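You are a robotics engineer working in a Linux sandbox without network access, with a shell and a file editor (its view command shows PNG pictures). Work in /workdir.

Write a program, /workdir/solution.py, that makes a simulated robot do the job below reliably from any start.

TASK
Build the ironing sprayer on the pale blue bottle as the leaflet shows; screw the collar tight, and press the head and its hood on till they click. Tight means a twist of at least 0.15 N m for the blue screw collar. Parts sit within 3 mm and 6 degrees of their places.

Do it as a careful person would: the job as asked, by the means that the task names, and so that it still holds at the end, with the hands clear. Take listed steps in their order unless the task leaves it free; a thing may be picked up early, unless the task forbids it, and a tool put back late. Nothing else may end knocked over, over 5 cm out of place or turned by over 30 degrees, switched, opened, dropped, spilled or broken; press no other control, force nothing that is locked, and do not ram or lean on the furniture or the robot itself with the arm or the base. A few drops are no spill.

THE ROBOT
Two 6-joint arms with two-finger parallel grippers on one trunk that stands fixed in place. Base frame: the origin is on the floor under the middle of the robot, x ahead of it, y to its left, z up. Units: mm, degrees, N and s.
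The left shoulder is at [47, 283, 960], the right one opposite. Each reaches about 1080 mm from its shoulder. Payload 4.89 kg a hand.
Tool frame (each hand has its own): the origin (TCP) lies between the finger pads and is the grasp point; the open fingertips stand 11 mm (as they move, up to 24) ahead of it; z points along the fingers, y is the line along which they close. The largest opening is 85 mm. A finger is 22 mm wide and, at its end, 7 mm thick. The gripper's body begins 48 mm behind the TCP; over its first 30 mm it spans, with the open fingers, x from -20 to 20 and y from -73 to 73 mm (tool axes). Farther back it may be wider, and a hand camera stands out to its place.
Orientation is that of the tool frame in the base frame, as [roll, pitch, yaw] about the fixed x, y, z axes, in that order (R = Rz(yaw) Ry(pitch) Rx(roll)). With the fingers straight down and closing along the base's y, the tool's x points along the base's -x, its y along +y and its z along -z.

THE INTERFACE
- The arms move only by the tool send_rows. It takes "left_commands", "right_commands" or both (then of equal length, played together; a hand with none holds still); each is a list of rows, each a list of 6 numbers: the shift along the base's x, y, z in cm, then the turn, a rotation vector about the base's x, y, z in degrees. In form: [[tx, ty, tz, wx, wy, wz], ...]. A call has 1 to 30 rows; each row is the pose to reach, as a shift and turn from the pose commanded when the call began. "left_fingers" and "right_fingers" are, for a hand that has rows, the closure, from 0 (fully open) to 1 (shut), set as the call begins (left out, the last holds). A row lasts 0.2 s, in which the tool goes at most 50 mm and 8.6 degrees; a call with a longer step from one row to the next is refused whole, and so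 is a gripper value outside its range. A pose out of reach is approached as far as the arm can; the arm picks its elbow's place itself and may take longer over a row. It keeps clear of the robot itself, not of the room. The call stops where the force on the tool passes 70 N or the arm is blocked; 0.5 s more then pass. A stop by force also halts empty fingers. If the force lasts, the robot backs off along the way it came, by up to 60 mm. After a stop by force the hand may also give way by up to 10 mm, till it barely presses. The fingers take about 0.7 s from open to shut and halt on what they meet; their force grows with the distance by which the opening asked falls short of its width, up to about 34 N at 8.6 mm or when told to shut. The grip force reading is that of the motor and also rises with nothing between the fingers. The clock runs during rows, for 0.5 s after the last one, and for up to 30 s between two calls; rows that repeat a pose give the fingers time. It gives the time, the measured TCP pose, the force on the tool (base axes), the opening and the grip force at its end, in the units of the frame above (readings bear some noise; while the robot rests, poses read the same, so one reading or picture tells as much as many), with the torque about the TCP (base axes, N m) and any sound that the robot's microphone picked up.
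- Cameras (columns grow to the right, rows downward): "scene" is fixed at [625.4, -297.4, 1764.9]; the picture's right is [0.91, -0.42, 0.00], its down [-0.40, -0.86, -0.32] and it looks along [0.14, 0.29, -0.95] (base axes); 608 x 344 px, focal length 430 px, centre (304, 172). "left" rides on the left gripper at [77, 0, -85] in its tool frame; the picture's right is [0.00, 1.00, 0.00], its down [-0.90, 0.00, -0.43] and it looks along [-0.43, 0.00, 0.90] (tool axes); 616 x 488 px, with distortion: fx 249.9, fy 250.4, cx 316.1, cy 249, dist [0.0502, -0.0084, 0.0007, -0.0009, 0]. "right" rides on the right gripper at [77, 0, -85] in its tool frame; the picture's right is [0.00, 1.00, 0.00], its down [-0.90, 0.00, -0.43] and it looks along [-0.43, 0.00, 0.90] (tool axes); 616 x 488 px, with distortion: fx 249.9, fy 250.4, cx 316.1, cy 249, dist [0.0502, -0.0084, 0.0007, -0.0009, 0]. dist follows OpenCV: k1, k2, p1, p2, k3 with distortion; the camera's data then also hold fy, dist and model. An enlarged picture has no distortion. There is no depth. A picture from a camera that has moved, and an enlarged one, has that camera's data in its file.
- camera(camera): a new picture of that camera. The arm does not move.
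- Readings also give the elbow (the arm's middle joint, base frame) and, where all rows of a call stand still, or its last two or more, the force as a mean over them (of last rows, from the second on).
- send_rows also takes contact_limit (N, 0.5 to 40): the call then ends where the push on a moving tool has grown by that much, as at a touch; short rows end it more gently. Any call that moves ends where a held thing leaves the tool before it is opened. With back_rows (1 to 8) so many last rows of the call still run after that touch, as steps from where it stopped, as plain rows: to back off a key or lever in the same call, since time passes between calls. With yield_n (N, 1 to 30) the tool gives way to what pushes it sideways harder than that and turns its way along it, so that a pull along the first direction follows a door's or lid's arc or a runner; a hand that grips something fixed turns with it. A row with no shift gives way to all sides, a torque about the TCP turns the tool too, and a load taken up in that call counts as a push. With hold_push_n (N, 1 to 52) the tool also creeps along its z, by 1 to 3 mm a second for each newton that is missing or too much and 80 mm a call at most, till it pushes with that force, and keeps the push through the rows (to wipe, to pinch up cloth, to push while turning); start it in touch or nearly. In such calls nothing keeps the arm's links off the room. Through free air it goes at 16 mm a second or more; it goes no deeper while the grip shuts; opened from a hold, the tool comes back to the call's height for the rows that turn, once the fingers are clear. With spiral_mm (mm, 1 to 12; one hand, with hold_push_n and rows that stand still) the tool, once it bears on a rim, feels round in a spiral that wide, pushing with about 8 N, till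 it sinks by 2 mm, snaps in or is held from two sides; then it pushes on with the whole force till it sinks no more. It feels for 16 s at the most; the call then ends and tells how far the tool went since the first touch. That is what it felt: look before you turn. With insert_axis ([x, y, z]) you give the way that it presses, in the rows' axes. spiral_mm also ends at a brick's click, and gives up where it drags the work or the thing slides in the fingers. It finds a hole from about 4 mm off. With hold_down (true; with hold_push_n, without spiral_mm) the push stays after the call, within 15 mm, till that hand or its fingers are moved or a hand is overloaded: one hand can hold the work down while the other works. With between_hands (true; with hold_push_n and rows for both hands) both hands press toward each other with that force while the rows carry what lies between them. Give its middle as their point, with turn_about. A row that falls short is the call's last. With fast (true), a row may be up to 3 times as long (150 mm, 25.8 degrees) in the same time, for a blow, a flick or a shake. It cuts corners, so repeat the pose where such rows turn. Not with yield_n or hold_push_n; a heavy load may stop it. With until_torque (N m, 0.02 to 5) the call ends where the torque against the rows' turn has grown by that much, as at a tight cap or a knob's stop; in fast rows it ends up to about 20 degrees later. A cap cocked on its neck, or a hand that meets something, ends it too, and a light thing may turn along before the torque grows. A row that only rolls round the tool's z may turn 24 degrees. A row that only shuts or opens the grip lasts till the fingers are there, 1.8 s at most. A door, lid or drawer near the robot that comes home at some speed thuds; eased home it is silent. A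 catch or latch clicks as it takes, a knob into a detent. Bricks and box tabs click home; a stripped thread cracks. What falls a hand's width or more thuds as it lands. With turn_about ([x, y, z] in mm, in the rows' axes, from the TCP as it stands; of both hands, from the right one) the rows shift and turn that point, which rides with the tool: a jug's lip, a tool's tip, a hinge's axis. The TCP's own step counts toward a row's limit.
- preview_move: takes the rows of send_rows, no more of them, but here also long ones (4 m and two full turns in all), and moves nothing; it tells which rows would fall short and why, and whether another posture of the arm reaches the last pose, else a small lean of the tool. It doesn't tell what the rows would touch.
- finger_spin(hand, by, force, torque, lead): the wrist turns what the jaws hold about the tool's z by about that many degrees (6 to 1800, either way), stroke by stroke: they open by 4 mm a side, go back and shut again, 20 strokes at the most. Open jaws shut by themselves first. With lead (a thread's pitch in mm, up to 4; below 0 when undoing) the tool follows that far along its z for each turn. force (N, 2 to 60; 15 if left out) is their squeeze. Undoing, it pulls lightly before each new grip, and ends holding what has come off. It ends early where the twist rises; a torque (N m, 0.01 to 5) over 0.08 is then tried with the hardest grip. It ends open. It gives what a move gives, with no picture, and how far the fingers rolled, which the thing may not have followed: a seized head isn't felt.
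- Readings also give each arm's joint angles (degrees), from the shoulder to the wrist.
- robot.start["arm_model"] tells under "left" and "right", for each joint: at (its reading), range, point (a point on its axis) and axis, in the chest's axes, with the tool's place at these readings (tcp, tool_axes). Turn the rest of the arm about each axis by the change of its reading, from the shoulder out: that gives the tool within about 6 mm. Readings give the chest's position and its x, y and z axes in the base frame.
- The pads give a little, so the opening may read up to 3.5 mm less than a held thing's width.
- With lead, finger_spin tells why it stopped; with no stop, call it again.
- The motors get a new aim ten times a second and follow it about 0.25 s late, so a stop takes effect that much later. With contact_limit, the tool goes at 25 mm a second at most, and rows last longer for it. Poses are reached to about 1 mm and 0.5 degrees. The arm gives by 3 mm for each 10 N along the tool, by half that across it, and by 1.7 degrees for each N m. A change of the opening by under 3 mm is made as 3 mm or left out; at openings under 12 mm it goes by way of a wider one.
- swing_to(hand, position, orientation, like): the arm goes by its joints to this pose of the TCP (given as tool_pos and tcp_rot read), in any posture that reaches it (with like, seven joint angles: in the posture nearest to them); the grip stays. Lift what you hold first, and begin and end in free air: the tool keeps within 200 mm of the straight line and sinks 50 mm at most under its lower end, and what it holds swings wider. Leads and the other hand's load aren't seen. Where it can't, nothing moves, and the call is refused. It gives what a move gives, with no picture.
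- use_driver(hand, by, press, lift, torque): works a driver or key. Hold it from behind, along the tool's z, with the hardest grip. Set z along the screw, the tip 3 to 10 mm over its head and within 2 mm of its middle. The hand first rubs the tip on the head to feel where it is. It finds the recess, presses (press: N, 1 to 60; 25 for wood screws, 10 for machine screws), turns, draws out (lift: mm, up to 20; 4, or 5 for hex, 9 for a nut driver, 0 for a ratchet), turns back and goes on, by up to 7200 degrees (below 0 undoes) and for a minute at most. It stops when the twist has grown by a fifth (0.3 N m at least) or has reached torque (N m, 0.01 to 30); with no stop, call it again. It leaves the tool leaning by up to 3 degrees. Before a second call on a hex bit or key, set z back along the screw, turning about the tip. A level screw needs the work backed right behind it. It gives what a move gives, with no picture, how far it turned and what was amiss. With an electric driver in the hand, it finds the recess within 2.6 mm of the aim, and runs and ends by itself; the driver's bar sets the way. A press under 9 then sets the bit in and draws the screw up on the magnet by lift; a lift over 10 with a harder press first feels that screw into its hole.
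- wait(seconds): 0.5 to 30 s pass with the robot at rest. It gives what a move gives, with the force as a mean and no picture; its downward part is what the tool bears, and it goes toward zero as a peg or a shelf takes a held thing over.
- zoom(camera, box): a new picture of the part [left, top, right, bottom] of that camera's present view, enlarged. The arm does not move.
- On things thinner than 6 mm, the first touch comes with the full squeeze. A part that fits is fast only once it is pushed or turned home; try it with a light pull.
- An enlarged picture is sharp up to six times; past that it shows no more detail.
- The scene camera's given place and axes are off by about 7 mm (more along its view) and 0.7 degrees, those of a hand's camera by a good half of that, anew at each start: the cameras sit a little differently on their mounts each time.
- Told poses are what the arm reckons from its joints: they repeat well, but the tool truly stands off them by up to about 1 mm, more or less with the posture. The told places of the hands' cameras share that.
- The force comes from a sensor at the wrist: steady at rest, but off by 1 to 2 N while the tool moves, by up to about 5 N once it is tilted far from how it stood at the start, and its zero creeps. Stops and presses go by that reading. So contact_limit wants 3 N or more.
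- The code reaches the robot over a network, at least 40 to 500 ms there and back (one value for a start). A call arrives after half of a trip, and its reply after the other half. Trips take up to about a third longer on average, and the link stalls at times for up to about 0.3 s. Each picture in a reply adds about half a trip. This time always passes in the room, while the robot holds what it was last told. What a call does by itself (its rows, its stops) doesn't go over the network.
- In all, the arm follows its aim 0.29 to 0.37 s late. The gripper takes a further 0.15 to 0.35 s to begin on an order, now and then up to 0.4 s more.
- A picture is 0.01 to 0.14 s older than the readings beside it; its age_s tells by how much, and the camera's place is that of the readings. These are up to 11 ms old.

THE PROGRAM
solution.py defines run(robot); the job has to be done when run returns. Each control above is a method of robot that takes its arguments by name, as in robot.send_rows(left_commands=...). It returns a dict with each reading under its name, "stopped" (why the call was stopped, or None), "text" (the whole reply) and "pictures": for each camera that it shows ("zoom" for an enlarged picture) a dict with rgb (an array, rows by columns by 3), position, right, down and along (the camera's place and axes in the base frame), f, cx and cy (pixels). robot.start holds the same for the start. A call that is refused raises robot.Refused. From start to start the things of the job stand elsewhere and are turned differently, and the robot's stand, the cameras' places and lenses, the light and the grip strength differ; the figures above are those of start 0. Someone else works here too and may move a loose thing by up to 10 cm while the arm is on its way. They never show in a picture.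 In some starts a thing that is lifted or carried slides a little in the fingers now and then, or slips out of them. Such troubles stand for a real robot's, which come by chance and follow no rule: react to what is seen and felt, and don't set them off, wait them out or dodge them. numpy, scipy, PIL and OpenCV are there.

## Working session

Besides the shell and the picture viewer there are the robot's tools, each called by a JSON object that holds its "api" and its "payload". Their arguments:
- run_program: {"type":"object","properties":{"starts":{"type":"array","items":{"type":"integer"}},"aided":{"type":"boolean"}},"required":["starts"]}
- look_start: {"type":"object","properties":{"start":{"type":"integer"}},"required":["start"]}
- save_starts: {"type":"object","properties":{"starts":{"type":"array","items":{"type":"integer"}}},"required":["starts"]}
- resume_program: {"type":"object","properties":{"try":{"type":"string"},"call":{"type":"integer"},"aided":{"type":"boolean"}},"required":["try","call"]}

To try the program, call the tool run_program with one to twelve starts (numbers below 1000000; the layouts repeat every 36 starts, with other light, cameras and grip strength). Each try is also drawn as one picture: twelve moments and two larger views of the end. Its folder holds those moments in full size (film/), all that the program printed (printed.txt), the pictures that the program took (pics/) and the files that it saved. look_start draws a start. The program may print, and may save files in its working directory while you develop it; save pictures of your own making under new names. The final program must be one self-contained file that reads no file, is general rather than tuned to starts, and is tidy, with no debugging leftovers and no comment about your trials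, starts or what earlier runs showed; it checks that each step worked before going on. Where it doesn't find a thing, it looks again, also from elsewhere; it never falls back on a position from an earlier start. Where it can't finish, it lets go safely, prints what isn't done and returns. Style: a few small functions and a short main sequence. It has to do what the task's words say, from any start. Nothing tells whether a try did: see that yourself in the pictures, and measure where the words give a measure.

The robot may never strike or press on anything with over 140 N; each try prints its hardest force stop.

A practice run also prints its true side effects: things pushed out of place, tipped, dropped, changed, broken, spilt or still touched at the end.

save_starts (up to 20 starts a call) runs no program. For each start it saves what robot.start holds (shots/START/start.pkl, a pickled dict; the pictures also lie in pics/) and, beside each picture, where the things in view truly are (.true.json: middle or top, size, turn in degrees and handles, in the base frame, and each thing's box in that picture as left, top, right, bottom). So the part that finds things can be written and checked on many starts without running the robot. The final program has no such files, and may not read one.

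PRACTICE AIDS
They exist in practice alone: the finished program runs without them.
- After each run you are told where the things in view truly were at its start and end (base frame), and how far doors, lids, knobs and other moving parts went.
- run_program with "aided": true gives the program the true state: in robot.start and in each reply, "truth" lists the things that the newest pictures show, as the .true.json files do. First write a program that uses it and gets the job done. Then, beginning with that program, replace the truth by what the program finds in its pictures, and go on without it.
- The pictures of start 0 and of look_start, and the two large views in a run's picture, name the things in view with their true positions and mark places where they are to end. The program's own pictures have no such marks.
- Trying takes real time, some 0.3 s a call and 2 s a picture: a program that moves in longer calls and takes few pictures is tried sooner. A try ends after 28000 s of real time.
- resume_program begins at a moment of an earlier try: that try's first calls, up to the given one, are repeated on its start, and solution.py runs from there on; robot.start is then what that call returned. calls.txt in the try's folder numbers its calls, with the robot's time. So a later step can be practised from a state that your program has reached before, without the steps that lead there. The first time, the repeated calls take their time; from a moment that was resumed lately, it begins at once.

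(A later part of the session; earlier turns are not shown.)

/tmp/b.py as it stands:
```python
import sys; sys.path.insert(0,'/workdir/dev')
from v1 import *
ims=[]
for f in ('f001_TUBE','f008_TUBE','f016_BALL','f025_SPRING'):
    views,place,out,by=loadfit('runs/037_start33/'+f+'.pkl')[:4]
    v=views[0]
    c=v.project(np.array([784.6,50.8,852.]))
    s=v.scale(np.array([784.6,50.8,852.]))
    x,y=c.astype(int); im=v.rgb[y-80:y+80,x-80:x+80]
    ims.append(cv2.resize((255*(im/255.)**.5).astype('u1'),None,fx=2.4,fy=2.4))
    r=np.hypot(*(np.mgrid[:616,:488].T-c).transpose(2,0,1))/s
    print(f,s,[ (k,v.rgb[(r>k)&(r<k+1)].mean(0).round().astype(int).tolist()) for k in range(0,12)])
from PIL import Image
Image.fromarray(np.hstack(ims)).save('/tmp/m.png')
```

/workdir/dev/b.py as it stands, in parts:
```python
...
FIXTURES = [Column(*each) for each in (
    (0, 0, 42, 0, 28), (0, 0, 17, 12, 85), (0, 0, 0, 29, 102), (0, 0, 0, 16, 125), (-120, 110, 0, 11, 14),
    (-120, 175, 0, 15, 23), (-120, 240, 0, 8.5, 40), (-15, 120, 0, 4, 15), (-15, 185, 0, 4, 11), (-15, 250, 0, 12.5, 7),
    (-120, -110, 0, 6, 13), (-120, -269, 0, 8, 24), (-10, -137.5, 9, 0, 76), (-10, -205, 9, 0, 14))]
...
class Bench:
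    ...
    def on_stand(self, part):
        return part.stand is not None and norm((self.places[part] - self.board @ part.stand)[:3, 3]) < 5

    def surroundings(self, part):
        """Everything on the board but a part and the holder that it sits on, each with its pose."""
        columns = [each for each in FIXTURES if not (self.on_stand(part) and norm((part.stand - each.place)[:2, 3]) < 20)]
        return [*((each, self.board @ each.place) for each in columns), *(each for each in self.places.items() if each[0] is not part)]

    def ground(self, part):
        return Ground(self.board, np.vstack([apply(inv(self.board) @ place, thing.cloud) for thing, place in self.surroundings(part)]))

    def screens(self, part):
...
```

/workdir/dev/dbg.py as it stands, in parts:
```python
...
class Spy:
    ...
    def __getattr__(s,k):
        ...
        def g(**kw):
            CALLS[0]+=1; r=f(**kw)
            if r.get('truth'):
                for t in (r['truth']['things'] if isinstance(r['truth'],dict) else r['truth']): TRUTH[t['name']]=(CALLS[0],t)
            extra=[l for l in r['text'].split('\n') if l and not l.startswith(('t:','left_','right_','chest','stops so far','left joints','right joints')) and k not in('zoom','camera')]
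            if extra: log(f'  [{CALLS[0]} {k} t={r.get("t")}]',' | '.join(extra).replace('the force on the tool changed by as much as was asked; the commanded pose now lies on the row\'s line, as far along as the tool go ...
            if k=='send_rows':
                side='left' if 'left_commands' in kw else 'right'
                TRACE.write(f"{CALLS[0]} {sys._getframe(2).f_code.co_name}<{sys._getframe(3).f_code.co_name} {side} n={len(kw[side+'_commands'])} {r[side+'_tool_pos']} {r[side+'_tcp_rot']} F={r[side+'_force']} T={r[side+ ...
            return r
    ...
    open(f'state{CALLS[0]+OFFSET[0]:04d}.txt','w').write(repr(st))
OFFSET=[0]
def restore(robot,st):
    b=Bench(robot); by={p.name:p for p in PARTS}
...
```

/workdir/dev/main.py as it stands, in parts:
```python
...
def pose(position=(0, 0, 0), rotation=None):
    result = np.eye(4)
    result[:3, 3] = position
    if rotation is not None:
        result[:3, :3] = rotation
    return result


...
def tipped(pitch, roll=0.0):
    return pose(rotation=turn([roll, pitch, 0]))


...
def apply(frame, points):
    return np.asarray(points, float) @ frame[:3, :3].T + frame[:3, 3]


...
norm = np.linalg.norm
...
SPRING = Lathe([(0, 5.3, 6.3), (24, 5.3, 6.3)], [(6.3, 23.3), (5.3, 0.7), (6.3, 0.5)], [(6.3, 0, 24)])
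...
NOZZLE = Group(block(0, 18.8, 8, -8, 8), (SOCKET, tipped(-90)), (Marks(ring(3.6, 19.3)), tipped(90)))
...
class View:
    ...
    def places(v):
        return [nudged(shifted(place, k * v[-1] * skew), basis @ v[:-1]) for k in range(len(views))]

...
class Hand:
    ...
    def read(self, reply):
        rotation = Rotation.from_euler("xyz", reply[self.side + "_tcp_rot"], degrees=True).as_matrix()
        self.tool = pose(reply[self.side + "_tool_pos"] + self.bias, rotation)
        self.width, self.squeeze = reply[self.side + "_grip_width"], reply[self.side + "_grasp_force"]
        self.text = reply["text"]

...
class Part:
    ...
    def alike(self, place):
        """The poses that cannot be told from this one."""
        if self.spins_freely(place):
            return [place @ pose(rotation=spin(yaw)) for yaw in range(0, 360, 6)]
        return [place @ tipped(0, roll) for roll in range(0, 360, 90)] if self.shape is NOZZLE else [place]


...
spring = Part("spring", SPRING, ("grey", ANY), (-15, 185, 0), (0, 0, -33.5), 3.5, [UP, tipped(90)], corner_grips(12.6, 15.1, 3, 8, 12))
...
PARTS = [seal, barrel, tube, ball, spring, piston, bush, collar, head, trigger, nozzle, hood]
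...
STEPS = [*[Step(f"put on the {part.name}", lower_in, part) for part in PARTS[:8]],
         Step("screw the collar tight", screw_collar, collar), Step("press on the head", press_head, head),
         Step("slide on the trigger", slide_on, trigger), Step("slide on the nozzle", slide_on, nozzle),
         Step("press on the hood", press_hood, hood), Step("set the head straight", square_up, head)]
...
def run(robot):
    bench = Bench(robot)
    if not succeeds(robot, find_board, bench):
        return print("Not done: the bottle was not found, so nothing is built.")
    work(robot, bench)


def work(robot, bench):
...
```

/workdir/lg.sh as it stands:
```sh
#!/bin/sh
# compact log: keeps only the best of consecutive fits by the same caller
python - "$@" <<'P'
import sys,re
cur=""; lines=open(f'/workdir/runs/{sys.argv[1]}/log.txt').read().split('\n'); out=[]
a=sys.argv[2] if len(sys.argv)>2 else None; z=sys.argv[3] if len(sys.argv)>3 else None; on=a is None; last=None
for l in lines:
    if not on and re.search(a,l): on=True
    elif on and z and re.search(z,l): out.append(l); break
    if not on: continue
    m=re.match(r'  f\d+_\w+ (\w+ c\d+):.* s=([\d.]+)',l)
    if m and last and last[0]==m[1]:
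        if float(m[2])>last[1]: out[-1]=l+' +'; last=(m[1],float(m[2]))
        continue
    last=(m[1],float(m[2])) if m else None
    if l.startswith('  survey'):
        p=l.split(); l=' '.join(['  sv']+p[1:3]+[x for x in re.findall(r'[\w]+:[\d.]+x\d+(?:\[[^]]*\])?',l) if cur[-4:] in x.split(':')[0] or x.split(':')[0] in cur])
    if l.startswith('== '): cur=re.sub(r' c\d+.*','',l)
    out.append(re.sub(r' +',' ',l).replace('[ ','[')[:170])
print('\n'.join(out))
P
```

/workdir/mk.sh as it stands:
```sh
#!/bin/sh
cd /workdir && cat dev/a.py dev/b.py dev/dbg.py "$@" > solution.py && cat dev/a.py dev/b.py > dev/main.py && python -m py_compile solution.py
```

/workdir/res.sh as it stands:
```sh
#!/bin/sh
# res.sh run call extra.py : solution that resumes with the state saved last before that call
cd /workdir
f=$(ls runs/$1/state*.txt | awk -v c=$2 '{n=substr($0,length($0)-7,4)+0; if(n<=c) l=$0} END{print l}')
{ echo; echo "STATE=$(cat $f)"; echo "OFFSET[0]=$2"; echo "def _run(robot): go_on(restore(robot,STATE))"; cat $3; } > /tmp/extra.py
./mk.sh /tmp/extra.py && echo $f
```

```bash
cd /workdir && python - <<'P'
import re
s=open('dev/b.py').read()
s=s.replace("""        return [place @ tipped(0, roll) for roll in range(0, 360, 90)] if self.shape is NOZZLE else [place]
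""","""        if self.shape is SPRING:
            return [place, place @ pose(2 * self.middle * [0, 0, 1]) @ tipped(0, 180)]
        return [place @ tipped(0, roll) for roll in range(0, 360, 90)] if self.shape is NOZZLE else [place]
""")
open('dev/b.py','w').write(s)
s=open('dev/dbg.py').read()
s=s.replace("            CALLS[0]+=1; r=f(**kw)\n","            CALLS[0]+=1; r=f(**kw)\n            if CALLS[0]>MAXCALLS[0]: raise RuntimeError('too many calls')\n")
s=s.replace("OFFSET=[0]\n","OFFSET=[0]; MAXCALLS=[950]\n")
open('dev/dbg.py','w').write(s)
P
python - <<'P'
import sys; sys.path.insert(0,'/workdir/dev')
import subprocess; subprocess.run('/workdir/mk.sh')
from main import *
print(spring.middle, spring.low, spring.high)
P
cat runs/046_start21/calls.txt | sed -n '430,436p'; ls runs/046_start21/state*
```

```text
[-1.0000000e-01 -8.8817842e-16  1.2000000e+01] [-5.8 -5.7  0.3] [ 5.6  5.7 23.7]
430 870.4 s send_rows
431 872.2 s send_rows
432 874.1 s send_rows
433 874.2 s zoom
434 879.6 s send_rows
435 881.1 s send_rows
436 881.2 s zoom
runs/046_start21/state0290.txt
runs/046_start21/state0327.txt
runs/046_start21/state0369.txt
runs/046_start21/state0433.txt
runs/046_start21/state0613.txt
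runs/046_start21/state0778.txt
runs/046_start21/state0948.txt
runs/046_start21/state1115.txt
runs/046_start21/state1279.txt
runs/046_start21/state1445.txt
runs/046_start21/state1615.txt
runs/046_start21/state1789.txt
```

```bash
cd /workdir && cat > dev/w3.py <<'P'
def go_on(b):
    STEPS[:]=[s for s in STEPS if s.part is not ball]; b.places.pop(ball,None); b.done=STEPS[:3]; b.upset.update(PARTS)
    MAXCALLS[0]=700
    work(b.left.robot,b)
P
./res.sh 046_start21 433 dev/w3.py
```

```text
runs/046_start21/state0433.txt
```

{"api": "resume_program", "payload": {"try": "046_start21", "call": 433, "aided": true}}

```text
start 21: the program ran to its end; ended at 2409 s after 701 calls; force stops 0; side effects: sp hood on the floor; picture: runs/047_start21/film.png
truly, at the start (base frame, mm): black neck seal middle [715.0, 110.0, 774.0], turned -90.0 degrees; white pump barrel middle [658.0, 96.0, 788.0], turned 104.0 degrees; long dip tube middle [715.0, 240.0, 802.0], turned -90.0 degrees; steel return spring middle [855.0, 57.0, 774.0], turned 19.0 degrees; green pump piston middle [855.0, 133.0, 785.0], turned 167.0 degrees; yellow guide bush middle [715.0, -110.0, 774.0], turned -90.0 degrees; blue trigger middle [825.0, -119.0, 806.0], turned -90.0 degrees; red spray nozzle middle [825.0, -205.0, 784.0], turned -90.0 degrees; blue screw collar middle [817.0, -335.0, 773.0], turned 1.0 degrees; white spray head middle [715.0, -259.0, 789.0], turned -90.0 degrees; blue head hood middle [797.0, -281.0, 773.0], turned -113.0 degrees
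truly, at the end (base frame, mm): white pump barrel middle [836.0, 0.0, 867.0], turned -109.0 degrees; long dip tube middle [835.0, 0.0, 813.0], turned -139.0 degrees; green pump piston middle [836.0, 0.0, 900.0], turned 165.0 degrees; blue trigger middle [831.0, -83.0, 770.0], turned -86.0 degrees; red spray nozzle middle [830.0, -107.0, 782.0], turned -87.0 degrees; blue screw collar middle [835.0, 0.0, 891.0], turned 146.0 degrees; white spray head middle [759.0, -119.0, 771.0], turned -72.0 degrees; blue head hood middle [-64.0, 297.0, 12.0], turned 175.0 degrees; pale blue sprayer bottle middle [835.0, 0.0, 824.0], turned -93.0 degrees; sprayer work board middle [790.0, 0.0, 794.0], turned -90.0 degrees; sprayer leaflet middle [1160.0, 0.0, 883.0], turned -90.0 degrees
truly, parts that move: top left built-in cupboard drawer slides from 0 (shut) to 353 (open) mm: 0 at the start, 0 to 0 on the way, 0 at the end; left built-in cupboard door turns from 0 (shut) to 108 (open) degrees: 0 at the start, 0 to 0 on the way, 0 at the end
Trouble: the fingers met something beside the spring
Trouble: the collar cannot be gripped
Trouble: the collar cannot be gripped
ile "solution.py", line 1190, in screw_collar
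    hand.settle(at(sweep, height))
    ~~~~~~~~~~~^^^^^^^^^^^^^^^^^^^
  File "solution.py", line 474, in settle
    self.play([nudged(self.aim, 0.8 * error)] * 2)
    ~~~~~~~~~^^^^^^^^^^^^^^^^^^^^^^^^^^^^^^^^^^^^^
  File "solution.py", line 440, in play
    reply = self.robot.send_rows(**{self.side + "_commands": np.round(rows, 4).tolist()}, **options)
  File "solution.py", line 1509, in g
    if CALLS[0]>MAXCALLS[0]: raise RuntimeError('too many calls')
                             ^^^^^^^^^^^^^^^^^^^^^^^^^^^^^^^^^^^^
RuntimeError: too many calls
```

```bash
cd /workdir; ./lg.sh 047_start21 | grep -v '^ f' | cut -c1-130 | head -150
```

```text
== lower_in spring c0 200s
 sv 1 left spring:0.62x2[39, 124]
 inspect spring n=2 [862.74 105.09 767.86] up=[-1. 0. -0.01] yaw=65 s=1.00
 T steel return spring [869.0, 114.0, 768.0] -39.0 90 [762.0, 774.0]
 take spring left [7] w=12.6 yaw=-115 lean=46 room=8
  f006_SPRING take c11: [863.75 106.76 767.51] d=[ 2.47  0.85 -0.35] up=[31.34 47.96] yaw=-123.3 s=0.67 +
 [14 send_rows t=907.9] left hand out of reach, approached as far as the arm can: row 1 (row 1: joint 3 at its end (1 is at the sh
 [15 send_rows t=908.8] left hand out of reach, approached as far as the arm can: row 1 (row 1: joint 3 at its end (1 is at the sh
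 [16 send_rows t=911.3] stopped in row 9 (left hand): contact
!! lower_in c16: the fingers met something beside the spring
== stand_back c16 234s
== lower_in spring c22 242s
 sv 2 left spring:0.58x2[39, 124]
 inspect spring n=2 [862.29 105.29 768. ] up=[-1. -0. -0.] yaw=56 s=1.00
 T steel return spring [869.0, 115.0, 768.0] -39.0 90 [762.0, 774.0]
== reposition spring c28 257s
 take spring left [] w=24.0 yaw=146 lean=0 room=8
  f010_SPRING take c32: [861.98 105.17 768.11] d=[ 0.37 -0.61  0.11] up=[35.48 44.99] yaw=-128.3 s=0.79 +
 set down [-155.29 307.05 5.9 ] up=[-1. 0. 0.]
 sv 3 left spring:0.75x3[-155, 306]
 inspect spring n=3 [659.38 292.17 768.24] up=[-1. 0. -0.] yaw=36 s=1.00
 T steel return spring [669.0, 300.0, 768.0] 126.0 90 [762.0, 774.0]
 take spring left [7] w=12.6 yaw=36 lean=45 room=8
 BORE spring [16.51 14.18 10.64] [92.09 89.4 80.08] g-r=-0.04 g=-1.16
== lower_in piston c80 359s
 sv 4 left piston:0.90x1[-11, 65]
 take piston left [0] w=7.2 yaw=144 lean=35 room=8
== lower_in bush c110 403s
 sv 5 left bush:0.84x3[-76, -9]
 inspect bush n=3 [759.95 -11.8 770.42] up=[0. -0. -1.] yaw=0 s=1.00
 T yellow guide bush [760.0, -12.0, 766.0] 120.0 180 [762.0, 770.0]
== reposition bush c118 421s
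 take bush left [] w=13.0 yaw=132 lean=56 room=8
 set down [-168.47 301.54 16.52] up=[-0.98 0. 0.21]
 sv 6 left bush:0.94x2[-179, 303]
 inspect bush n=2 [655. 303.97 762.4 ] up=[0. 0. 1.] yaw=0 s=1.00
 T yellow guide bush [655.0, 304.0, 766.0] 173.0 0 [762.0, 770.0]
 take bush left [3] w=27.8 yaw=156 lean=35 room=8
== lower_in collar c172 515s
 sv 7 right collar:0.94x4[-37, -173]
 inspect collar n=2 [798.25 -172.86 783.16] up=[-0.01 0.01 -1. ] yaw=0 s=1.00
 T blue screw collar [799.0, -172.0, 773.0] -32.0 180 [762.0, 783.0]
== reposition collar c180 531s
 take collar right [] w=36.0 yaw=-96 lean=47 room=8
 [195 send_rows t=1280.7] stopped in row 6 (right hand): contact
 set down [-148.89 -205.59 17.9 ] up=[-1. 0. 0.]
 sv 8 right collar:0.96x2[-159, -207]
 inspect collar n=2 [677.27 -206.54 780.08] up=[-1. 0. -0.] yaw=-263 s=1.00
 T blue screw collar [676.0, -196.0, 780.0] -174.0 90 [761.0, 799.0]
== reposition collar c203 583s
 take collar right [] w=21.0 yaw=7 lean=8 room=1
 set down [-34.58 -267.79 17.9 ] up=[-1. 0. 0.]
 sv 9 right collar:0.95x4[-34, -273]
 inspect collar n=2 [781.02 -276.81 779.91] up=[-1. -0. -0.01] yaw=12 s=1.00
 T blue screw collar [791.0, -274.0, 780.0] -78.0 90 [758.0, 802.0]
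== reposition collar c227 625s
 take collar right [] w=36.0 yaw=12 lean=7 room=3
 set down [-153.29 -205.13 17.9 ] up=[-1. 0. 0.]
 sv 10 right collar:0.92x2[-155, -207]
 inspect collar n=2 [688.51 -186.03 779.64] up=[-1. 0. -0.01] yaw=-109 s=1.00
 T blue screw collar [685.0, -196.0, 779.0] -18.0 90 [757.0, 801.0]
== reposition collar c248 665s
 take collar right [] w=30.0s yaw=-41 lean=8 room=2
 [262 send_rows t=1433.4] stopped in row 7 (right hand): contact
 set down [-34.58 -267.79 17.9 ] up=[-1. 0. 0.]
 sv 11 right collar:0.96x6[-53, -262]
 inspect collar n=2 [782.14 -260.85 780.03] up=[-1. 0. -0.01] yaw=-9 s=1.00
 T blue screw collar [792.0, -262.0, 780.0] -100.0 90 [758.0, 802.0]
== reposition collar c270 713s
 take collar right [] w=40.0s yaw=13 lean=8 room=3
  f055_COLLAR take c273: [ 782.32 -261.2   780.06] d=[0.28 0.38 0.03] up=[56.58 -9.01] yaw=171.1 s=0.78 +
 [286 send_rows t=1486.8] stopped in row 7 (right hand): contact
 set down [-153.29 -205.13 17.9 ] up=[-1. 0. 0.]
 sv 12 right collar:0.92x2[-155, -207]
 inspect collar n=2 [688.04 -186.74 779.86] up=[-1. -0. -0.02] yaw=-108 s=1.00
 T blue screw collar [685.0, -196.0, 779.0] -18.0 90 [757.0, 801.0]
== reposition collar c294 764s
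 take collar right [] w=30.0s yaw=-40 lean=8 room=2
 set down [-34.58 -267.79 17.9 ] up=[-1. 0. 0.]
 sv 13 right collar:0.96x5[-56, -272]
 inspect collar n=2 [801.13 -274.54 779.33] up=[-1. -0. -0.] yaw=-192 s=1.00
 T blue screw collar [791.0, -272.0, 779.0] -101.0 90 [757.0, 801.0]
== reposition collar c317 808s
 take collar right [] w=40.0s yaw=11 lean=0 room=5
 set down [-139.35 -195. 17.9 ] up=[-1. 0. 0.]
!! lower_in c333: the collar cannot be gripped
== stand_back c333 834s
== lower_in collar c339 842s
 sv 14 right collar:0.97x2[-139, -198]
 inspect collar n=2 [696.24 -197.07 780.51] up=[-1. -0. -0.03] yaw=-178 s=1.00
 T blue screw collar [685.0, -197.0, 780.0] -88.0 90 [759.0, 801.0]
== reposition collar c345 860s
 take collar right [] w=21.0 yaw=-88 lean=8 room=1
 set down [-34.58 -267.79 17.9 ] up=[-1. 0. 0.]
 sv 15 right collar:0.96x4[-34, -272]
 inspect collar n=2 [780.77 -275.63 779.9 ] up=[-1. -0. -0.01] yaw=12 s=1.00
 T blue screw collar [791.0, -273.0, 780.0] -78.0 90 [761.0, 799.0]
== reposition collar c368 910s
 take collar right [] w=36.0 yaw=12 lean=7 room=3
  f071_COLLAR take c371: [ 781.61 -275.74  780.05] d=[0.66 0.62 0.15] up=[55.6  13.82] yaw=-165.7 s=0.72 +
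 set down [-153.29 -205.13 17.9 ] up=[-1. 0. 0.]
 sv 16 right collar:0.92x2[-166, -202]
 inspect collar n=2 [676.17 -181.76 779.82] up=[-1. 0. -0.02] yaw=-108 s=1.00
 T blue screw collar [673.0, -191.0, 779.0] -18.0 90 [754.0, 805.0]
== reposition collar c391 953s
 take collar right [] w=21.0 yaw=-18 lean=20 room=1
  f077_COLLAR take c394: [ 675.67 -181.21  779.84] d=[0.21 0.35 0.02] up=[-17.45 -54.57] yaw=65.6 s=0.74 +
 set down [-34.58 -267.79 17.9 ] up=[-1. 0. 0.]
 sv 17 right collar:0.95x4[-34, -271]
 inspect collar n=2 [781.32 -274.14 779.09] up=[-1. -0. -0.02] yaw=12 s=1.00
 T blue screw collar [791.0, -272.0, 779.0] -78.0 90 [754.0, 805.0]
== reposition collar c412 993s
 take collar right [] w=36.0 yaw=12 lean=19 room=3
 set down [-153.29 -205.13 17.9 ] up=[-1. 0. 0.]
 sv 18 right collar:0.93x2[-155, -207]
 inspect collar n=2 [687.36 -186.31 779.89] up=[-1. 0. -0.02] yaw=-107 s=1.00
 T blue screw collar [684.0, -196.0, 779.0] -18.0 90 [754.0, 805.0]
== reposition collar c435 1033s
 take collar right [] w=30.0s yaw=5 lean=8 room=1
 set down [-46.11 -259.41 17.9 ] up=[-1. 0. 0.]
 sv 19 right collar:0.96x4[-43, -283]
 inspect collar n=2 [782.07 -263.94 780.16] up=[-1. 0. 0.01] yaw=-61 s=1.00
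 T blue screw collar [787.0, -273.0, 780.0] 28.0 90 [755.0, 805.0]
== reposition collar c458 1076s
 take collar right [] w=36.0 yaw=-61 lean=1 room=1
  f092_COLLAR take c462: [ 782.39 -263.52  780.24] d=[-0.34  0.08  0.08] up=[ 26.65 -50.7 ] yaw=-62.2 s=0.82 +
 set down [-153.29 -205.13 17.9 ] up=[-1. 0. 0.]
 sv 20 right collar:0.94x2[-166, -202]
 inspect collar n=2 [669.82 -201.94 779.75] up=[-1. 0. 0.01] yaw=73 s=1.00
 T blue screw collar [673.0, -192.0, 779.0] 162.0 90 [757.0, 801.0]
== reposition collar c479 1117s
 take collar right [] w=30.0s yaw=140 lean=8 room=2
 set down [-48.29 -259.87 17.9 ] up=[-1. 0. 0.]
!! lower_in c497: the collar cannot be gripped
== stand_back c497 1153s
== lower_in collar c503 1159s
 sv 21 right collar:0.93x2[-43, -261]
 inspect collar n=2 [792.41 -259.1 779.37] up=[-1. -0. -0.01] yaw=-93 s=1.00
 T blue screw collar [792.0, -269.0, 779.0] -4.0 90 [757.0, 801.0]
== reposition collar c509 1173s
 take collar right [] w=40.0s yaw=64 lean=1 room=3
 set down [-142.87 -187.09 17.9 ] up=[-1. 0. 0.]
 sv 22 right collar:0.93x2[-156, -205]
 inspect collar n=2 [693.87 -189.38 780.22] up=[-1. -0. 0.01] yaw=-133 s=1.00
 T blue screw collar [687.0, -197.0, 780.0] -42.0 90 [760.0, 800.0]
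== reposition collar c531 1210s
 take collar right [] w=21.0 yaw=-43 lean=8 room=1
  f103_COLLAR take c535: [ 694.07 -189.35  779.9 ] d=[ 0.76 -0.46 -0.32] up=[-38.75 -42.21] yaw=-131.6 s=0.81 +
 set down [-48.29 -259.87 17.9 ] up=[-1. 0. 0.]
 sv 23 right collar:0.95x4[-63, -266]
```

```bash
cd /workdir && grep -n 'survey' runs/047_start21/log.txt | sed -n '7,10p;24,30p' | cut -c1-220; ./lg.sh 047_start21 'reposition collar c(5[5-9]|6)' | cut -c1-150 | tail -40
```

```text
73:  survey 7 right c176 ball:0.72x1[-25, 60] collar:0.94x4[-37, -173] head:0.81x4[-61, -126] trigger:0.69x8[-9, -92] nozzle:0.90x12[0, -97]
81:  survey 8 right c199 ball:0.68x1[-25, 60] collar:0.96x2[-159, -207] head:0.82x4[-61, -126] trigger:0.70x8[-9, -92] nozzle:0.92x12[-1, -115] hood:0.87x8[-161, -186]
88:  survey 9 right c223 ball:0.67x1[-26, 60] collar:0.95x4[-34, -273] head:0.81x4[-61, -126] trigger:0.68x8[-9, -91] nozzle:0.91x13[0, -115] hood:0.89x11[-57, -277]
99:  survey 10 right c244 ball:0.67x1[-26, 60] collar:0.92x2[-155, -207] head:0.81x4[-61, -126] trigger:0.70x8[-9, -92] nozzle:0.90x12[0, -115] hood:0.86x12[-155, -207]
236:  survey 24 right c574 ball:0.69x1[-26, 60] collar:0.96x2[-154, -210] head:0.82x4[-61, -126] trigger:0.70x8[-9, -92] nozzle:0.90x12[1, -115] hood:0.86x8[-154, -210]
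247:  survey 25 right c594 ball:0.69x1[-25, 60] collar:0.95x2[-38, -260] head:0.81x4[-61, -126] trigger:0.69x8[-5, -61] nozzle:0.90x12[0, -115] hood:0.91x16[-40, -259]
259:  survey 26 right c618 ball:0.66x1[-25, 60] collar:0.92x2[-150, -195] head:0.81x4[-61, -127] trigger:0.71x8[-9, -92] nozzle:0.90x12[0, -115]
 f127_COLLAR collar_height c654: [834.57 -0.43 886.35] d=[-0.32 -0.11 -1.39] up=[-0.12 0.3 ] yaw=0.1 s=0.80
 f128_COLLAR collar_height c673: [835.45 -0.78 884.76] d=[0.56 -0.46 0.67] up=[0.25 0.23] yaw=0.1 s=0.84
 f129_COLLAR collar_height c688: [834.63 -0.36 882.43] d=[-0.27 -0.04 -0.08] up=[0.11 0.15] yaw=0.1 s=0.80
Traceback (most recent call last):
 File "solution.py", line 1570, in run
 try: _run(Spy(robot))
 ~~~~^^^^^^^^^^^^
 File "solution.py", line 1603, in _run
 def _run(robot): go_on(restore(robot,STATE))
 ~~~~~^^^^^^^^^^^^^^^^^^^^^^
 File "solution.py", line 1607, in go_on
 work(b.left.robot,b)
 ~~~~^^^^^^^^^^^^^^^^
 File "solution.py", line 1455, in work
 if succeeds(robot, step.action, bench, step.part):
 ~~~~~~~~^^^^^^^^^^^^^^^^^^^^^^^^^^^^^^^^^^^^^^
 File "solution.py", line 1435, in succeeds
 action(*arguments)
 ~~~~~~^^^^^^^^^^^^
 File "solution.py", line 1587, in g
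 dump_state(b); return f(b,*a,**k)
 ~^^^^^^^^^^
 File "solution.py", line 1527, in g
 try: r=f(*a,**k)
 ~^^^^^^^^
 File "solution.py", line 1190, in screw_collar
 hand.settle(at(sweep, height))
 ~~~~~~~~~~~^^^^^^^^^^^^^^^^^^^
 File "solution.py", line 474, in settle
 self.play([nudged(self.aim, 0.8 * error)] * 2)
 ~~~~~~~~~^^^^^^^^^^^^^^^^^^^^^^^^^^^^^^^^^^^^^
 File "solution.py", line 440, in play
 reply = self.robot.send_rows(**{self.side + "_commands": np.round(rows, 4).tolist()}, **options)
 File "solution.py", line 1509, in g
 if CALLS[0]>MAXCALLS[0]: raise RuntimeError('too many calls')
 ^^^^^^^^^^^^^^^^^^^^^^^^^^^^^^^^^^^^
RuntimeError: too many calls

end c701 1671s
```

```bash
cd /workdir && python - <<'P'
s=open('dev/b.py').read()
old=s[s.index("    def surroundings(self, part):"):s.index("    def ground(self, part):")]
new='''    def surroundings(self, part):
        """Everything on the board, each with its pose, but for a part, its holder and whatever it was mistaken for."""
        middle = apply(self.places[part], part.middle)
        columns = [each for each in FIXTURES if not (self.on_stand(part) and norm((part.stand - each.place)[:2, 3]) < 20)]
        others = [(other, place) for other, place in self.places.items() if norm(apply(place, other.middle) - middle) > 9]
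        return [(each, self.board @ each.place) for each in columns] + others

'''
s=s.replace(old,new)
open('dev/b.py','w').write(s)
P
ls runs/047_start21/state*; grep -n '^== screw' runs/047_start21/log.txt
cat > dev/w3.py <<'P'
def go_on(b):
    STEPS[:]=[s for s in STEPS if s.part is not ball]; b.places.pop(ball,None); b.places.pop(hood,None); b.done=STEPS[:7]; b.upset.update([head,trigger,nozzle])
    MAXCALLS[0]=480
    del STEPS[-2]
    work(b.left.robot,b)
P
```

```text
runs/047_start21/state0433.txt
runs/047_start21/state0455.txt
runs/047_start21/state0513.txt
runs/047_start21/state0543.txt
runs/047_start21/state0605.txt
runs/047_start21/state0772.txt
runs/047_start21/state0936.txt
runs/047_start21/state1081.txt
268:== screw_collar collar c648 1465s
```

```bash
cd /workdir && ./res.sh 047_start21 1081 dev/w3.py
```

```text
runs/047_start21/state1081.txt
```

{"api": "resume_program", "payload": {"try": "047_start21", "call": 1081, "aided": true}}

```text
start 21: the program ran to its end; ended at 3433 s after 481 calls; force stops 0; side effects: sp hood on the floor; picture: runs/048_start21/film.png
truly, at the start (base frame, mm): black neck seal middle [715.0, 110.0, 774.0], turned -90.0 degrees; white pump barrel middle [658.0, 96.0, 788.0], turned 104.0 degrees; long dip tube middle [715.0, 240.0, 802.0], turned -90.0 degrees; steel return spring middle [855.0, 57.0, 774.0], turned 19.0 degrees; green pump piston middle [855.0, 133.0, 785.0], turned 167.0 degrees; yellow guide bush middle [715.0, -110.0, 774.0], turned -90.0 degrees; blue trigger middle [825.0, -119.0, 806.0], turned -90.0 degrees; red spray nozzle middle [825.0, -205.0, 784.0], turned -90.0 degrees; blue screw collar middle [817.0, -335.0, 773.0], turned 1.0 degrees; white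 spray head middle [715.0, -259.0, 789.0], turned -90.0 degrees; blue head hood middle [797.0, -281.0, 773.0], turned -113.0 degrees
truly, at the end (base frame, mm): white pump barrel middle [835.0, 0.0, 867.0], turned -106.0 degrees; long dip tube middle [834.0, 0.0, 813.0], turned -135.0 degrees; steel valve ball middle [811.0, 60.0, 766.0], turned -94.0 degrees; steel return spring middle [834.0, 0.0, 865.0], turned -125.0 degrees; green pump piston middle [834.0, 0.0, 900.0], turned 168.0 degrees; yellow guide bush middle [834.0, 0.0, 892.0], turned 164.0 degrees; blue trigger middle [670.0, 295.0, 770.0], turned 88.0 degrees; red spray nozzle middle [886.0, 61.0, 770.0], turned 156.0 degrees; blue screw collar middle [835.0, 0.0, 888.0], turned 131.0 degrees; white spray head middle [835.0, 11.0, 927.0], turned -91.0 degrees; blue head hood middle [-64.0, 297.0, 12.0], turned 175.0 degrees; pale blue sprayer bottle middle [835.0, 0.0, 824.0], turned -90.0 degrees; sprayer work board middle [790.0, 0.0, 794.0], turned -90.0 degrees
truly, parts that move: top left built-in cupboard drawer slides from 0 (shut) to 353 (open) mm: 0 at the start, 0 to 0 on the way, 0 at the end; left built-in cupboard door turns from 0 (shut) to 108 (open) degrees: 0 at the start, 0 to 0 on the way, 0 at the end
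Trouble: something fell
Trouble: the trigger does not go onto the nose
Trouble: the trigger does not go onto the nose
^^^^^^^^^^^^^^^^^^^^
  File "solution.py", line 481, in open_to
    self.play([self.aim] * 2, **{self.side + "_fingers": float(np.clip(1 - width / 85.5, 0, 1))})
    ~~~~~~~~~^^^^^^^^^^^^^^^^^^^^^^^^^^^^^^^^^^^^^^^^^^^^^^^^^^^^^^^^^^^^^^^^^^^^^^^^^^^^^^^^^^^^
  File "solution.py", line 440, in play
    reply = self.robot.send_rows(**{self.side + "_commands": np.round(rows, 4).tolist()}, **options)
  File "solution.py", line 1511, in g
    if CALLS[0]>MAXCALLS[0]: raise RuntimeError('too many calls')
                             ^^^^^^^^^^^^^^^^^^^^^^^^^^^^^^^^^^^^
RuntimeError: too many calls
```

```bash
cd /workdir; ./lg.sh 048_start21 '== press_head' | cut -c1-150 | head -120
```

```text
== press_head head c99 1439s
 sv 1 right head:0.82x4[-61, -126]
 inspect head n=3 [775.19 -125.91 770.9 ] up=[-0. -1. 0.01] yaw=-232 s=1.00
 T white spray head [759.0, -119.0, 771.0] -72.0 90 [762.0, 780.0]
 T blue head hood [-64.0, 297.0, 12.0] 175.0 90 [0.0, 25.0]
== reposition head c106 1455s
 take head right [] w=61.0 yaw=18 lean=45 room=8
 f009_HEAD take c109: [774.17 -126.34 771.59] d=[-1.02 -0.43 0.68] up=[-54.58 -17.44] yaw=107.7 s=0.99
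 set down [-155.5 -185.47 0.85] up=[0. 0. 1.]
 sv 2 right head:0.83x4[-156, -187]
 inspect head n=4 [679.3 -186.24 762.22] up=[0. 0. 1.] yaw=-60 s=1.00
 T white spray head [685.0, -195.0, 775.0] 120.0 0 [762.0, 789.0]
 T blue head hood [-64.0, 297.0, 12.0] 175.0 90 [0.0, 25.0]
 take head right [0] w=18.0 yaw=120 lean=45 room=8
 f011_HEAD take c133: [679.69 -185.77 762.22] d=[0.39 0.47 0. ] up=[0. 0.] yaw=-59.9 s=0.88
 heading 89.0
 f012_grp find_axis c144: [834.28 -0.56 887.74] d=[-0.61 -0.25 0. ] up=[0. 0.] yaw=0.1 s=0.65
 f013_grp measure_held c146: d=[-0.33 -0.09 0.28] r=[0.11 0.03 -0.08] s=0.85
 [151 send_rows t=2606.4] heard: snap | stopped in row 18 (right hand): contact
== slide_on trigger c154 1565s
 heading 89.0
 HEAD c161 [-0.05 -0.56 -0.06] nod=1.4 roll=0.8 yaw=88.5 slack {} [0.84, 0.84, 0.84]
 T blue trigger [831.0, -83.0, 770.0] -86.0 82 [757.0, 783.0]
 T red spray nozzle [830.0, -107.0, 782.0] -86.0 8 [773.0, 791.0]
 T white spray head [835.0, 11.0, 926.0] -92.0 1 [912.0, 941.0]
 T blue head hood [-64.0, 297.0, 12.0] 175.0 90 [0.0, 25.0]
 T pale blue sprayer bottle [835.0, 0.0, 824.0] -90.0 0 [762.0, 887.0]
 sv 3 right trigger:0.69x8[-9, -92]
 inspect trigger n=8 [829.85 -92.55 769.22] up=[0.99 0.01 0.12] yaw=89 s=1.00
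 T blue trigger [831.0, -83.0, 770.0] -86.0 82 [757.0, 783.0]
== reposition trigger c168 1602s
 take trigger right [] w=15.0 yaw=89 lean=9 room=3
  f017_TRIGGER take c171: [831.86 -92.58 769.29] d=[ 0.66 -0.07  0.06] up=[  4.15 -56.9 ] yaw=89.5 s=0.51 +
 [179 send_rows t=2680.9] stopped in row 7 (right hand): contact
 set down [-165.72 -11.42 6.01] up=[0.99 0. 0.14]
 sv 4 left trigger:0.57x2[-137, 6]
 inspect trigger n=2 [669.3 -10.29 769.72] up=[0.99 -0.01 0.14] yaw=32 s=0.00
 T blue trigger [677.0, -7.0, 770.0] -145.0 82 [757.0, 783.0]
 sv 5 right trigger:0.70x3[-152, -7]
 inspect trigger n=1 [680.92 -11.82 770.67] up=[-0.01 -0. -1. ] yaw=-236 s=0.00
 T blue trigger [677.0, -7.0, 770.0] -145.0 82 [757.0, 783.0]
 sv 6 left trigger:0.58x2[-137, 7]
 inspect trigger n=2 [668.85 -10.87 769.82] up=[0.99 0. 0.15] yaw=33 s=0.00
 T blue trigger [677.0, -7.0, 770.0] -145.0 82 [757.0, 783.0]
 sv 7 right trigger:0.69x4[-152, -7]
 inspect trigger n=2 [668.68 -11.67 767.72] up=[-0.99 -0. -0.17] yaw=-144 s=0.00
 T blue trigger [677.0, -7.0, 770.0] -145.0 82 [757.0, 783.0]
 sv 8 left trigger:0.68x2[-140, 3]
 inspect trigger n=2 [693.98 6.41 770.43] up=[-0. -0.01 -1. ] yaw=-57 s=0.00
 T blue trigger [677.0, -7.0, 770.0] -145.0 82 [757.0, 783.0]
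 sv 9 right trigger:0.73x1[-144, 0]
 inspect trigger n=1 [693.49 4.81 769.87] up=[0.01 0. -1. ] yaw=-217 s=0.00
 T blue trigger [677.0, -7.0, 770.0] -145.0 82 [757.0, 783.0]
 sv 10 left trigger:0.61x8[-139, 6]
 inspect trigger n=8 [660.03 -17.45 768.88] up=[0.99 -0.01 0.14] yaw=34 s=1.00
 T blue trigger [677.0, -7.0, 770.0] -145.0 82 [757.0, 783.0]
== reposition trigger c230 1760s
 take trigger left [] w=13.0 yaw=34 lean=1 room=5
 f028_TRIGGER take c233: [660.31 -17.61 769.31] d=[0.28 -0.16 0.43] up=[-46.99 -31.57] yaw=38.6 s=0.66
 [245 send_rows t=2873.5] stopped in row 7 (left hand): contact
 set down [-120.72 3.58 6.01] up=[0.99 0. 0.14]
 sv 11 left trigger:0.64x8[-85, 29]
 inspect trigger n=8 [751.58 29.51 768.96] up=[0.99 0.01 0.14] yaw=-147 s=0.00
 T blue trigger [729.0, 15.0, 770.0] -144.0 82 [757.0, 783.0]
 sv 12 right trigger:0.68x4[-98, 15]
 inspect trigger n=2 [731.54 10.68 770.47] up=[0. 0. -1.] yaw=-204 s=0.00
 T blue trigger [729.0, 15.0, 770.0] -144.0 82 [757.0, 783.0]
 sv 13 left trigger:0.64x8[-85, 27]
 inspect trigger n=8 [751.66 29.89 769. ] up=[0.99 0. 0.14] yaw=-147 s=0.00
 T blue trigger [729.0, 15.0, 770.0] -144.0 82 [757.0, 783.0]
 sv 14 right trigger:0.69x4[-99, 15]
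 inspect trigger n=2 [731.28 10.43 770.47] up=[0. -0. -1.] yaw=-208 s=0.00
 T blue trigger [729.0, 15.0, 770.0] -144.0 82 [757.0, 783.0]
 sv 15 left trigger:0.63x4[-112, 10]
 inspect trigger n=4 [751.82 29.58 768.93] up=[0.99 0. 0.14] yaw=-147 s=0.00
 T blue trigger [729.0, 15.0, 770.0] -144.0 82 [757.0, 783.0]
 sv 16 right trigger:0.62x5[-111, 10]
 inspect trigger n=5 [752.04 30.22 768.28] up=[0.99 0.01 0.14] yaw=-145 s=1.00
 T blue trigger [729.0, 15.0, 770.0] -144.0 82 [757.0, 783.0]
== reposition trigger c288 1991s
 take trigger left [] w=15.0 yaw=35 lean=0 room=8
 f039_TRIGGER take c292: [751.48 30.68 768.36] d=[-0.56 0.46 0.07] up=[45.86 33.32] yaw=-146.4 s=0.55
 set down [-167.03 -145.67 6.01] up=[0.99 0. 0.14]
 sv 17 right trigger:0.61x4[-166, -181]
 inspect trigger n=4 [666.76 -146.26 768.72] up=[0.99 0. 0.13] yaw=-82 s=1.00
 T blue trigger [671.0, -173.0, 770.0] -84.0 82 [757.0, 783.0]
 take trigger left [3] w=16.0 yaw=-82 lean=37 room=8
  f047_TRIGGER take c314: [ 668.36 -143.68  768.84] d=[0.25 2.43 0.12] up=[-4.09 56.82] yaw=-84.2 s=0.66 +
 HEAD c326 [-0.7 -0.49 0.18] nod=1.6 roll=0.4 yaw=88.2 slack {} [0.93, 0.93, 0.92]
 T blue trigger [844.0, -9.0, 1043.0] 112.0 101 [1028.0, 1057.0]
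 T red spray nozzle [853.0, -30.0, 1047.0] -69.0 11 [1037.0, 1057.0]
 T white spray head [835.0, 11.0, 926.0] -92.0 1 [912.0, 941.0]
 T blue head hood [-64.0, 297.0, 12.0] 175.0 90 [0.0, 25.0]
 T pale blue sprayer bottle [835.0, 0.0, 824.0] -90.0 0 [762.0, 887.0]
 [327 send_rows t=3174.9] heard: thud
!! slide_on c327: something fell
== stand_back c327 2090s
== slide_on trigger c331 2098s
 HEAD c336 [-0.6 -0.09 0.12] nod=1.5 roll=0.3 yaw=88.2 slack {} [0.9, 0.9, 0.9]
 T blue trigger [844.0, -8.0, 1043.0] 110.0 101 [1028.0, 1057.0]
 T red spray nozzle [886.0, 61.0, 770.0] 156.0 180 [762.0, 778.0]
 T white spray head [835.0, 11.0, 926.0] -92.0 1 [912.0, 941.0]
 T blue head hood [-64.0, 297.0, 12.0] 175.0 90 [0.0, 25.0]
 T pale blue sprayer bottle [835.0, 0.0, 824.0] -90.0 0 [762.0, 887.0]
 HEAD c342 [-0.4 0.11 0.27] nod=1.6 roll=0.1 yaw=88.3 slack {} [0.91, 0.91, 0.91]
  f059_grp measure_held c344: d=[ 2.97  0.03 -6.28] r=[-0.28  0.59 -0.1 ] s=0.54 +
 offset [66.5 -0.22 70.07]
 lean 0.17
 HEAD c348 [-0.43 0.29 0.12] nod=1.6 roll=0.0 yaw=88.3 slack {} [0.89, 0.9, 0.89]
 f065_grp measure_held c350: d=[0.05 -0.01 -0.14] r=[0.02 0. -0.18] s=0.56
 offset [30.39 -0.01 0.28]
 lean 0.25
 HEAD c357 [-0.42 -0.02 0.28] nod=1.6 roll=0.1 yaw=88.2 slack {} [0.9, 0.9, 0.9]
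 f077_grp measure_held c359: d=[-0.48 0. 0.65] r=[0.05 0.14 0.03] s=0.49
 offset [19.06 0.4 0.39]
 lean 0.15
 HEAD c363 [-0.47 -0.33 0.41] nod=1.6 roll=-0.1 yaw=88.3 slack {} [0.91, 0.91, 0.91]
  f097_grp measure_held c365: d=[-5.09  0.02 -0.97] r=[ 0.03  0.3  -0.1 ] s=0.50 +
 offset [15.44 0.35 -0.91]
 lean -0.37
```

```bash
cd /workdir && ./lg.sh 048_start21 'HEAD c363' | cut -c1-130 | grep -v ' T \(blue head\|pale\|red\)' | head -100; grep -E '^(34[4-9]|35[0-9]|36[0-9]|37[0-5]) ' runs/048_start21/trace.txt | cut -c1-200
```

```text
 HEAD c363 [-0.47 -0.33 0.41] nod=1.6 roll=-0.1 yaw=88.3 slack {} [0.91, 0.91, 0.91]
  f097_grp measure_held c365: d=[-5.09  0.02 -0.97] r=[ 0.03  0.3  -0.1 ] s=0.50 +
 offset [15.44 0.35 -0.91]
 lean -0.37
 HEAD c369 [-0.74 -1.6 0.83] nod=-1.1 roll=-1.1 yaw=88.2 slack {} [0.92, 0.92, 0.92]
  f102_grp measure_held c371: d=[-4.53  0.03 -3.34] r=[-0.3  -0.06  0.14] s=0.56 +
 offset [12.18 -0.61 -5.82]
!! slide_on c372: the trigger does not go onto the nose
== stand_back c372 2210s
== slide_on trigger c377 2221s
 HEAD c382 [-0.66 -0. -0.02] nod=-0.3 roll=0.1 yaw=88.1 slack {} [0.9, 0.89, 0.9]
 T blue trigger [843.0, -11.0, 1044.0] 112.0 101 [1029.0, 1058.0]
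 T white spray head [835.0, 11.0, 927.0] -92.0 1 [913.0, 941.0]
 HEAD c388 [-0.37 0.52 0.09] nod=-0.3 roll=-0.4 yaw=88.2 slack {} [0.92, 0.92, 0.92]
  f124_grp measure_held c390: d=[ 5.69  0.07 -7.51] r=[ 0.06  0.65 -0.19] s=0.56 +
 offset [58.36 -1.12 61.71]
 lean -0.03
 HEAD c394 [-0.32 0.52 0.09] nod=-0.3 roll=-0.7 yaw=88.2 slack {} [0.87, 0.87, 0.87]
  f128_grp measure_held c396: d=[-0.67  0.01  0.24] r=[ 0.03 -0.38 -0.08] s=0.59 +
 offset [31.3 0.06 -1.62]
 lean 0.0
 HEAD c403 [-0.17 0.14 0.08] nod=-0.8 roll=-0.8 yaw=88.2 slack {} [0.89, 0.89, 0.89]
 f138_grp measure_held c405: d=[0.49 -0.01 -0.45] r=[0.16 -0.64 -0.11] s=0.53
 offset [19.31 0.02 1.47]
 lean 0.1
 HEAD c409 [-0.39 0.07 0.18] nod=-0.3 roll=-0.6 yaw=88.2 slack {} [0.88, 0.88, 0.88]
 f150_grp measure_held c411: d=[-0.03 -0. -0.34] r=[0.11 0.78 -0.09] s=0.54
 offset [8.79 0.54 0.62]
 lean -4.11
 HEAD c416 [-0.42 0.46 0.16] nod=-0.5 roll=-0.7 yaw=88.2 slack {} [0.86, 0.86, 0.86]
 f162_grp measure_held c418: d=[-0.03 0. 0.04] r=[-0.02 0.18 0.06] s=0.57
 offset [6.76 0.67 0.02]
 lean -4.55
 HEAD c423 [-0.49 0.67 0.39] nod=-0.5 roll=-1.2 yaw=87.7 slack {} [0.88, 0.87, 0.87]
  f176_grp measure_held c425: d=[ 0.77  0.   -1.68] r=[-0.05 -1.77  0.  ] s=0.58 +
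 offset [6.18 -0.51 2.64]
 lean -4.46
 HEAD c430 [-0.26 0.4 0.14] nod=-0.5 roll=-0.9 yaw=88.2 slack {} [0.87, 0.87, 0.88]
  f188_grp measure_held c432: d=[ 0.33 -0.   -0.98] r=[-0.01 -1.82 -0.06] s=0.55 +
 offset [6.66 1.04 -0.92]
 lean -4.54
 HEAD c437 [-0.35 0.32 0.16] nod=-0.5 roll=-0.8 yaw=88.2 slack {} [0.86, 0.86, 0.86]
 f198_grp measure_held c439: d=[-0.32 0. 0.56] r=[-0.07 -0.34 -0.06] s=0.55
 offset [6.78 0.61 -0.29]
 lean -4.39
 HEAD c444 [-0.34 0.47 0.13] nod=-0.4 roll=-0.8 yaw=88.4 slack {} [0.86, 0.86, 0.86]
 f210_grp measure_held c446: d=[0.03 -0. 0.11] r=[0.07 -0.32 -0.13] s=0.53
 offset [7.01 0.38 -1.73]
 lean -4.24
 HEAD c451 [-0.21 0.27 0.12] nod=-0.7 roll=-1.0 yaw=88.7 slack {} [0.83, 0.83, 0.83]
 f222_grp measure_held c453: d=[-0.25 -0. 0.37] r=[0.01 -0.03 -0.05] s=0.58
 offset [7.2 0.06 -0.32]
 lean -5.14
 HEAD c458 [-0.28 0.54 0.15] nod=-0.7 roll=-0.9 yaw=88.5 slack {} [0.87, 0.87, 0.87]
 f234_grp measure_held c460: d=[-0.04 0. 0.17] r=[-0.07 -0.26 0.03] s=0.58
 offset [6.36 -0.29 -0.49]
 lean -4.26
 HEAD c465 [-0.57 0.26 0.25] nod=-0.8 roll=-1.0 yaw=89.6 slack {} [0.86, 0.86, 0.86]
 f246_grp measure_held c467: d=[0.37 0.02 -0.62] r=[-0.02 0.23 -0.05] s=0.56
 offset [7. 0.24 -0.03]
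 lean -4.57
 HEAD c472 [-0.34 0.54 0.15] nod=-0.5 roll=-1.0 yaw=88.5 slack {} [0.86, 0.86, 0.86]
  f268_grp measure_held c474: d=[-3.16 -0.38 -5.85] r=[ 0.08 -0.24 -0.24] s=0.62 +
 offset [6.4 -0.19 -0.4 ]
 lean -4.3
!! slide_on c478: the trigger does not go onto the nose
== stand_back c478 2542s
 [480 send_rows t=3430.9] stopped in row 3 (left hand): contact
Traceback (most recent call last):
 File "solution.py", line 1572, in run
 try: _run(Spy(robot))
 ~~~~^^^^^^^^^^^^
 File "solution.py", line 1605, in _run
 def _run(robot): go_on(restore(robot,STATE))
 ~~~~~^^^^^^^^^^^^^^^^^^^^^^
 File "solution.py", line 1610, in go_on
 work(b.left.robot,b)
 ~~~~^^^^^^^^^^^^^^^^
 File "solution.py", line 1463, in work
 any(succeeds(robot, stand_back, bench, troubles[step] % 3 == 0) for _ in range(2))
 ~~~^^^^^^^^^^^^^^^^^^^^^^^^^^^^^^^^^^^^^^^^^^^^^^^^^^^^^^^^^^^^^^^^^^^^^^^^^^^^^^^
 File "solution.py", line 1463, in <genexpr>
 any(succeeds(robot, stand_back, bench, troubles[step] % 3 == 0) for _ in range(2))
 ~~~~~~~~^^^^^^^^^^^^^^^^^^^^^^^^^^^^^^^^^^^^^^^^^^^^^^^^^^^
 File "solution.py", line 1437, in succeeds
 action(*arguments)
 ~~~~~~^^^^^^^^^^^^
 File "solution.py", line 1529, in g
 try: r=f(*a,**k)
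 ~^^^^^^^^
 File "solution.py", line 1430, in stand_back
 put_aside(bench, hand)
 ~~~~~~~~~^^^^^^^^^^^^^
 File "solution.py", line 1003, in put_aside
 set_down(bench, hand, raised(place, -(points @ place[2, :3]).min()))
 ~~~~~~~~^^^^^^^^^^^^^^^^^^^^^^^^^^^^^^^^^^^^^^^^^^^^^^^^^^^^^^^^^^^^
 File "solution.py", line 1529, in g
 try: r=f(*a,**k)
 ~^^^^^^^^
 File "solution.py", line 995, in set_down
345 move<bring_to_head left n=9 [836.5, 69.6, 938.7] [-179.5, -36.9, -91.9] F=[1.1, 0.8, 1.9] T=[0.02, 0.05, -0.16] w=14.0 g=19.1
351 move<settle left n=2 [836.4, 66.2, 939.4] [-179.5, -36.8, -91.9] F=[1.3, 0.6, 1.1] T=[-0.01, 0.08, -0.17] w=14.0 g=19.4
352 settle<slide_on left n=2 [836.7, 67.3, 939.3] [-179.4, -36.5, -92.4] F=[0.8, 0.2, 1.3] T=[0.06, 0.02, -0.12] w=14.0 g=18.8
353 settle<slide_on left n=2 [837.0, 67.1, 938.2] [-179.3, -36.5, -92.4] F=[1.0, 0.2, 1.1] T=[0.04, 0.06, -0.15] w=14.0 g=19.6
354 move<glide left n=5 [835.9, 57.9, 940.2] [-179.3, -36.5, -92.4] F=[0.8, 1.0, 1.2] T=[-0.03, 0.02, -0.15] w=14.0 g=19.1
360 move<glide left n=5 [835.5, 47.8, 940.2] [-179.3, -36.5, -92.4] F=[1.0, 0.7, 1.1] T=[-0.02, 0.05, -0.16] w=14.0 g=18.9
366 move<glide left n=5 [835.7, 37.2, 937.4] [-179.3, -36.5, -92.4] F=[1.3, 1.2, 1.6] T=[-0.03, 0.08, -0.17] w=14.0 g=19.1
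372 move<glide left n=8 [836.7, 55.4, 937.8] [-179.3, -36.5, -92.4] F=[0.9, 0.3, 0.9] T=[0.02, 0.01, -0.15] w=14.0 g=19.7
373 open_to<release right n=2 [695.5, -2.6, 1008.5] [179.8, 42.0, -176.8] F=[1.6, 1.6, 0.4] T=[-0.23, 0.13, -0.09] w=85.3 g=0.0
374 move<release right n=4 [695.3, -2.7, 1038.5] [179.7, 42.0, -176.8] F=[1.3, 1.8, -0.4] T=[-0.25, 0.03, -0.13] w=85.3 g=0.0
375 move<travel left n=22 [459.9, 349.9, 1110.1] [-179.8, 14.8, 140.3] F=[0.3, 0.8, -0.1] T=[-0.1, 0.03, -0.05] w=14.0 g=18.9
```

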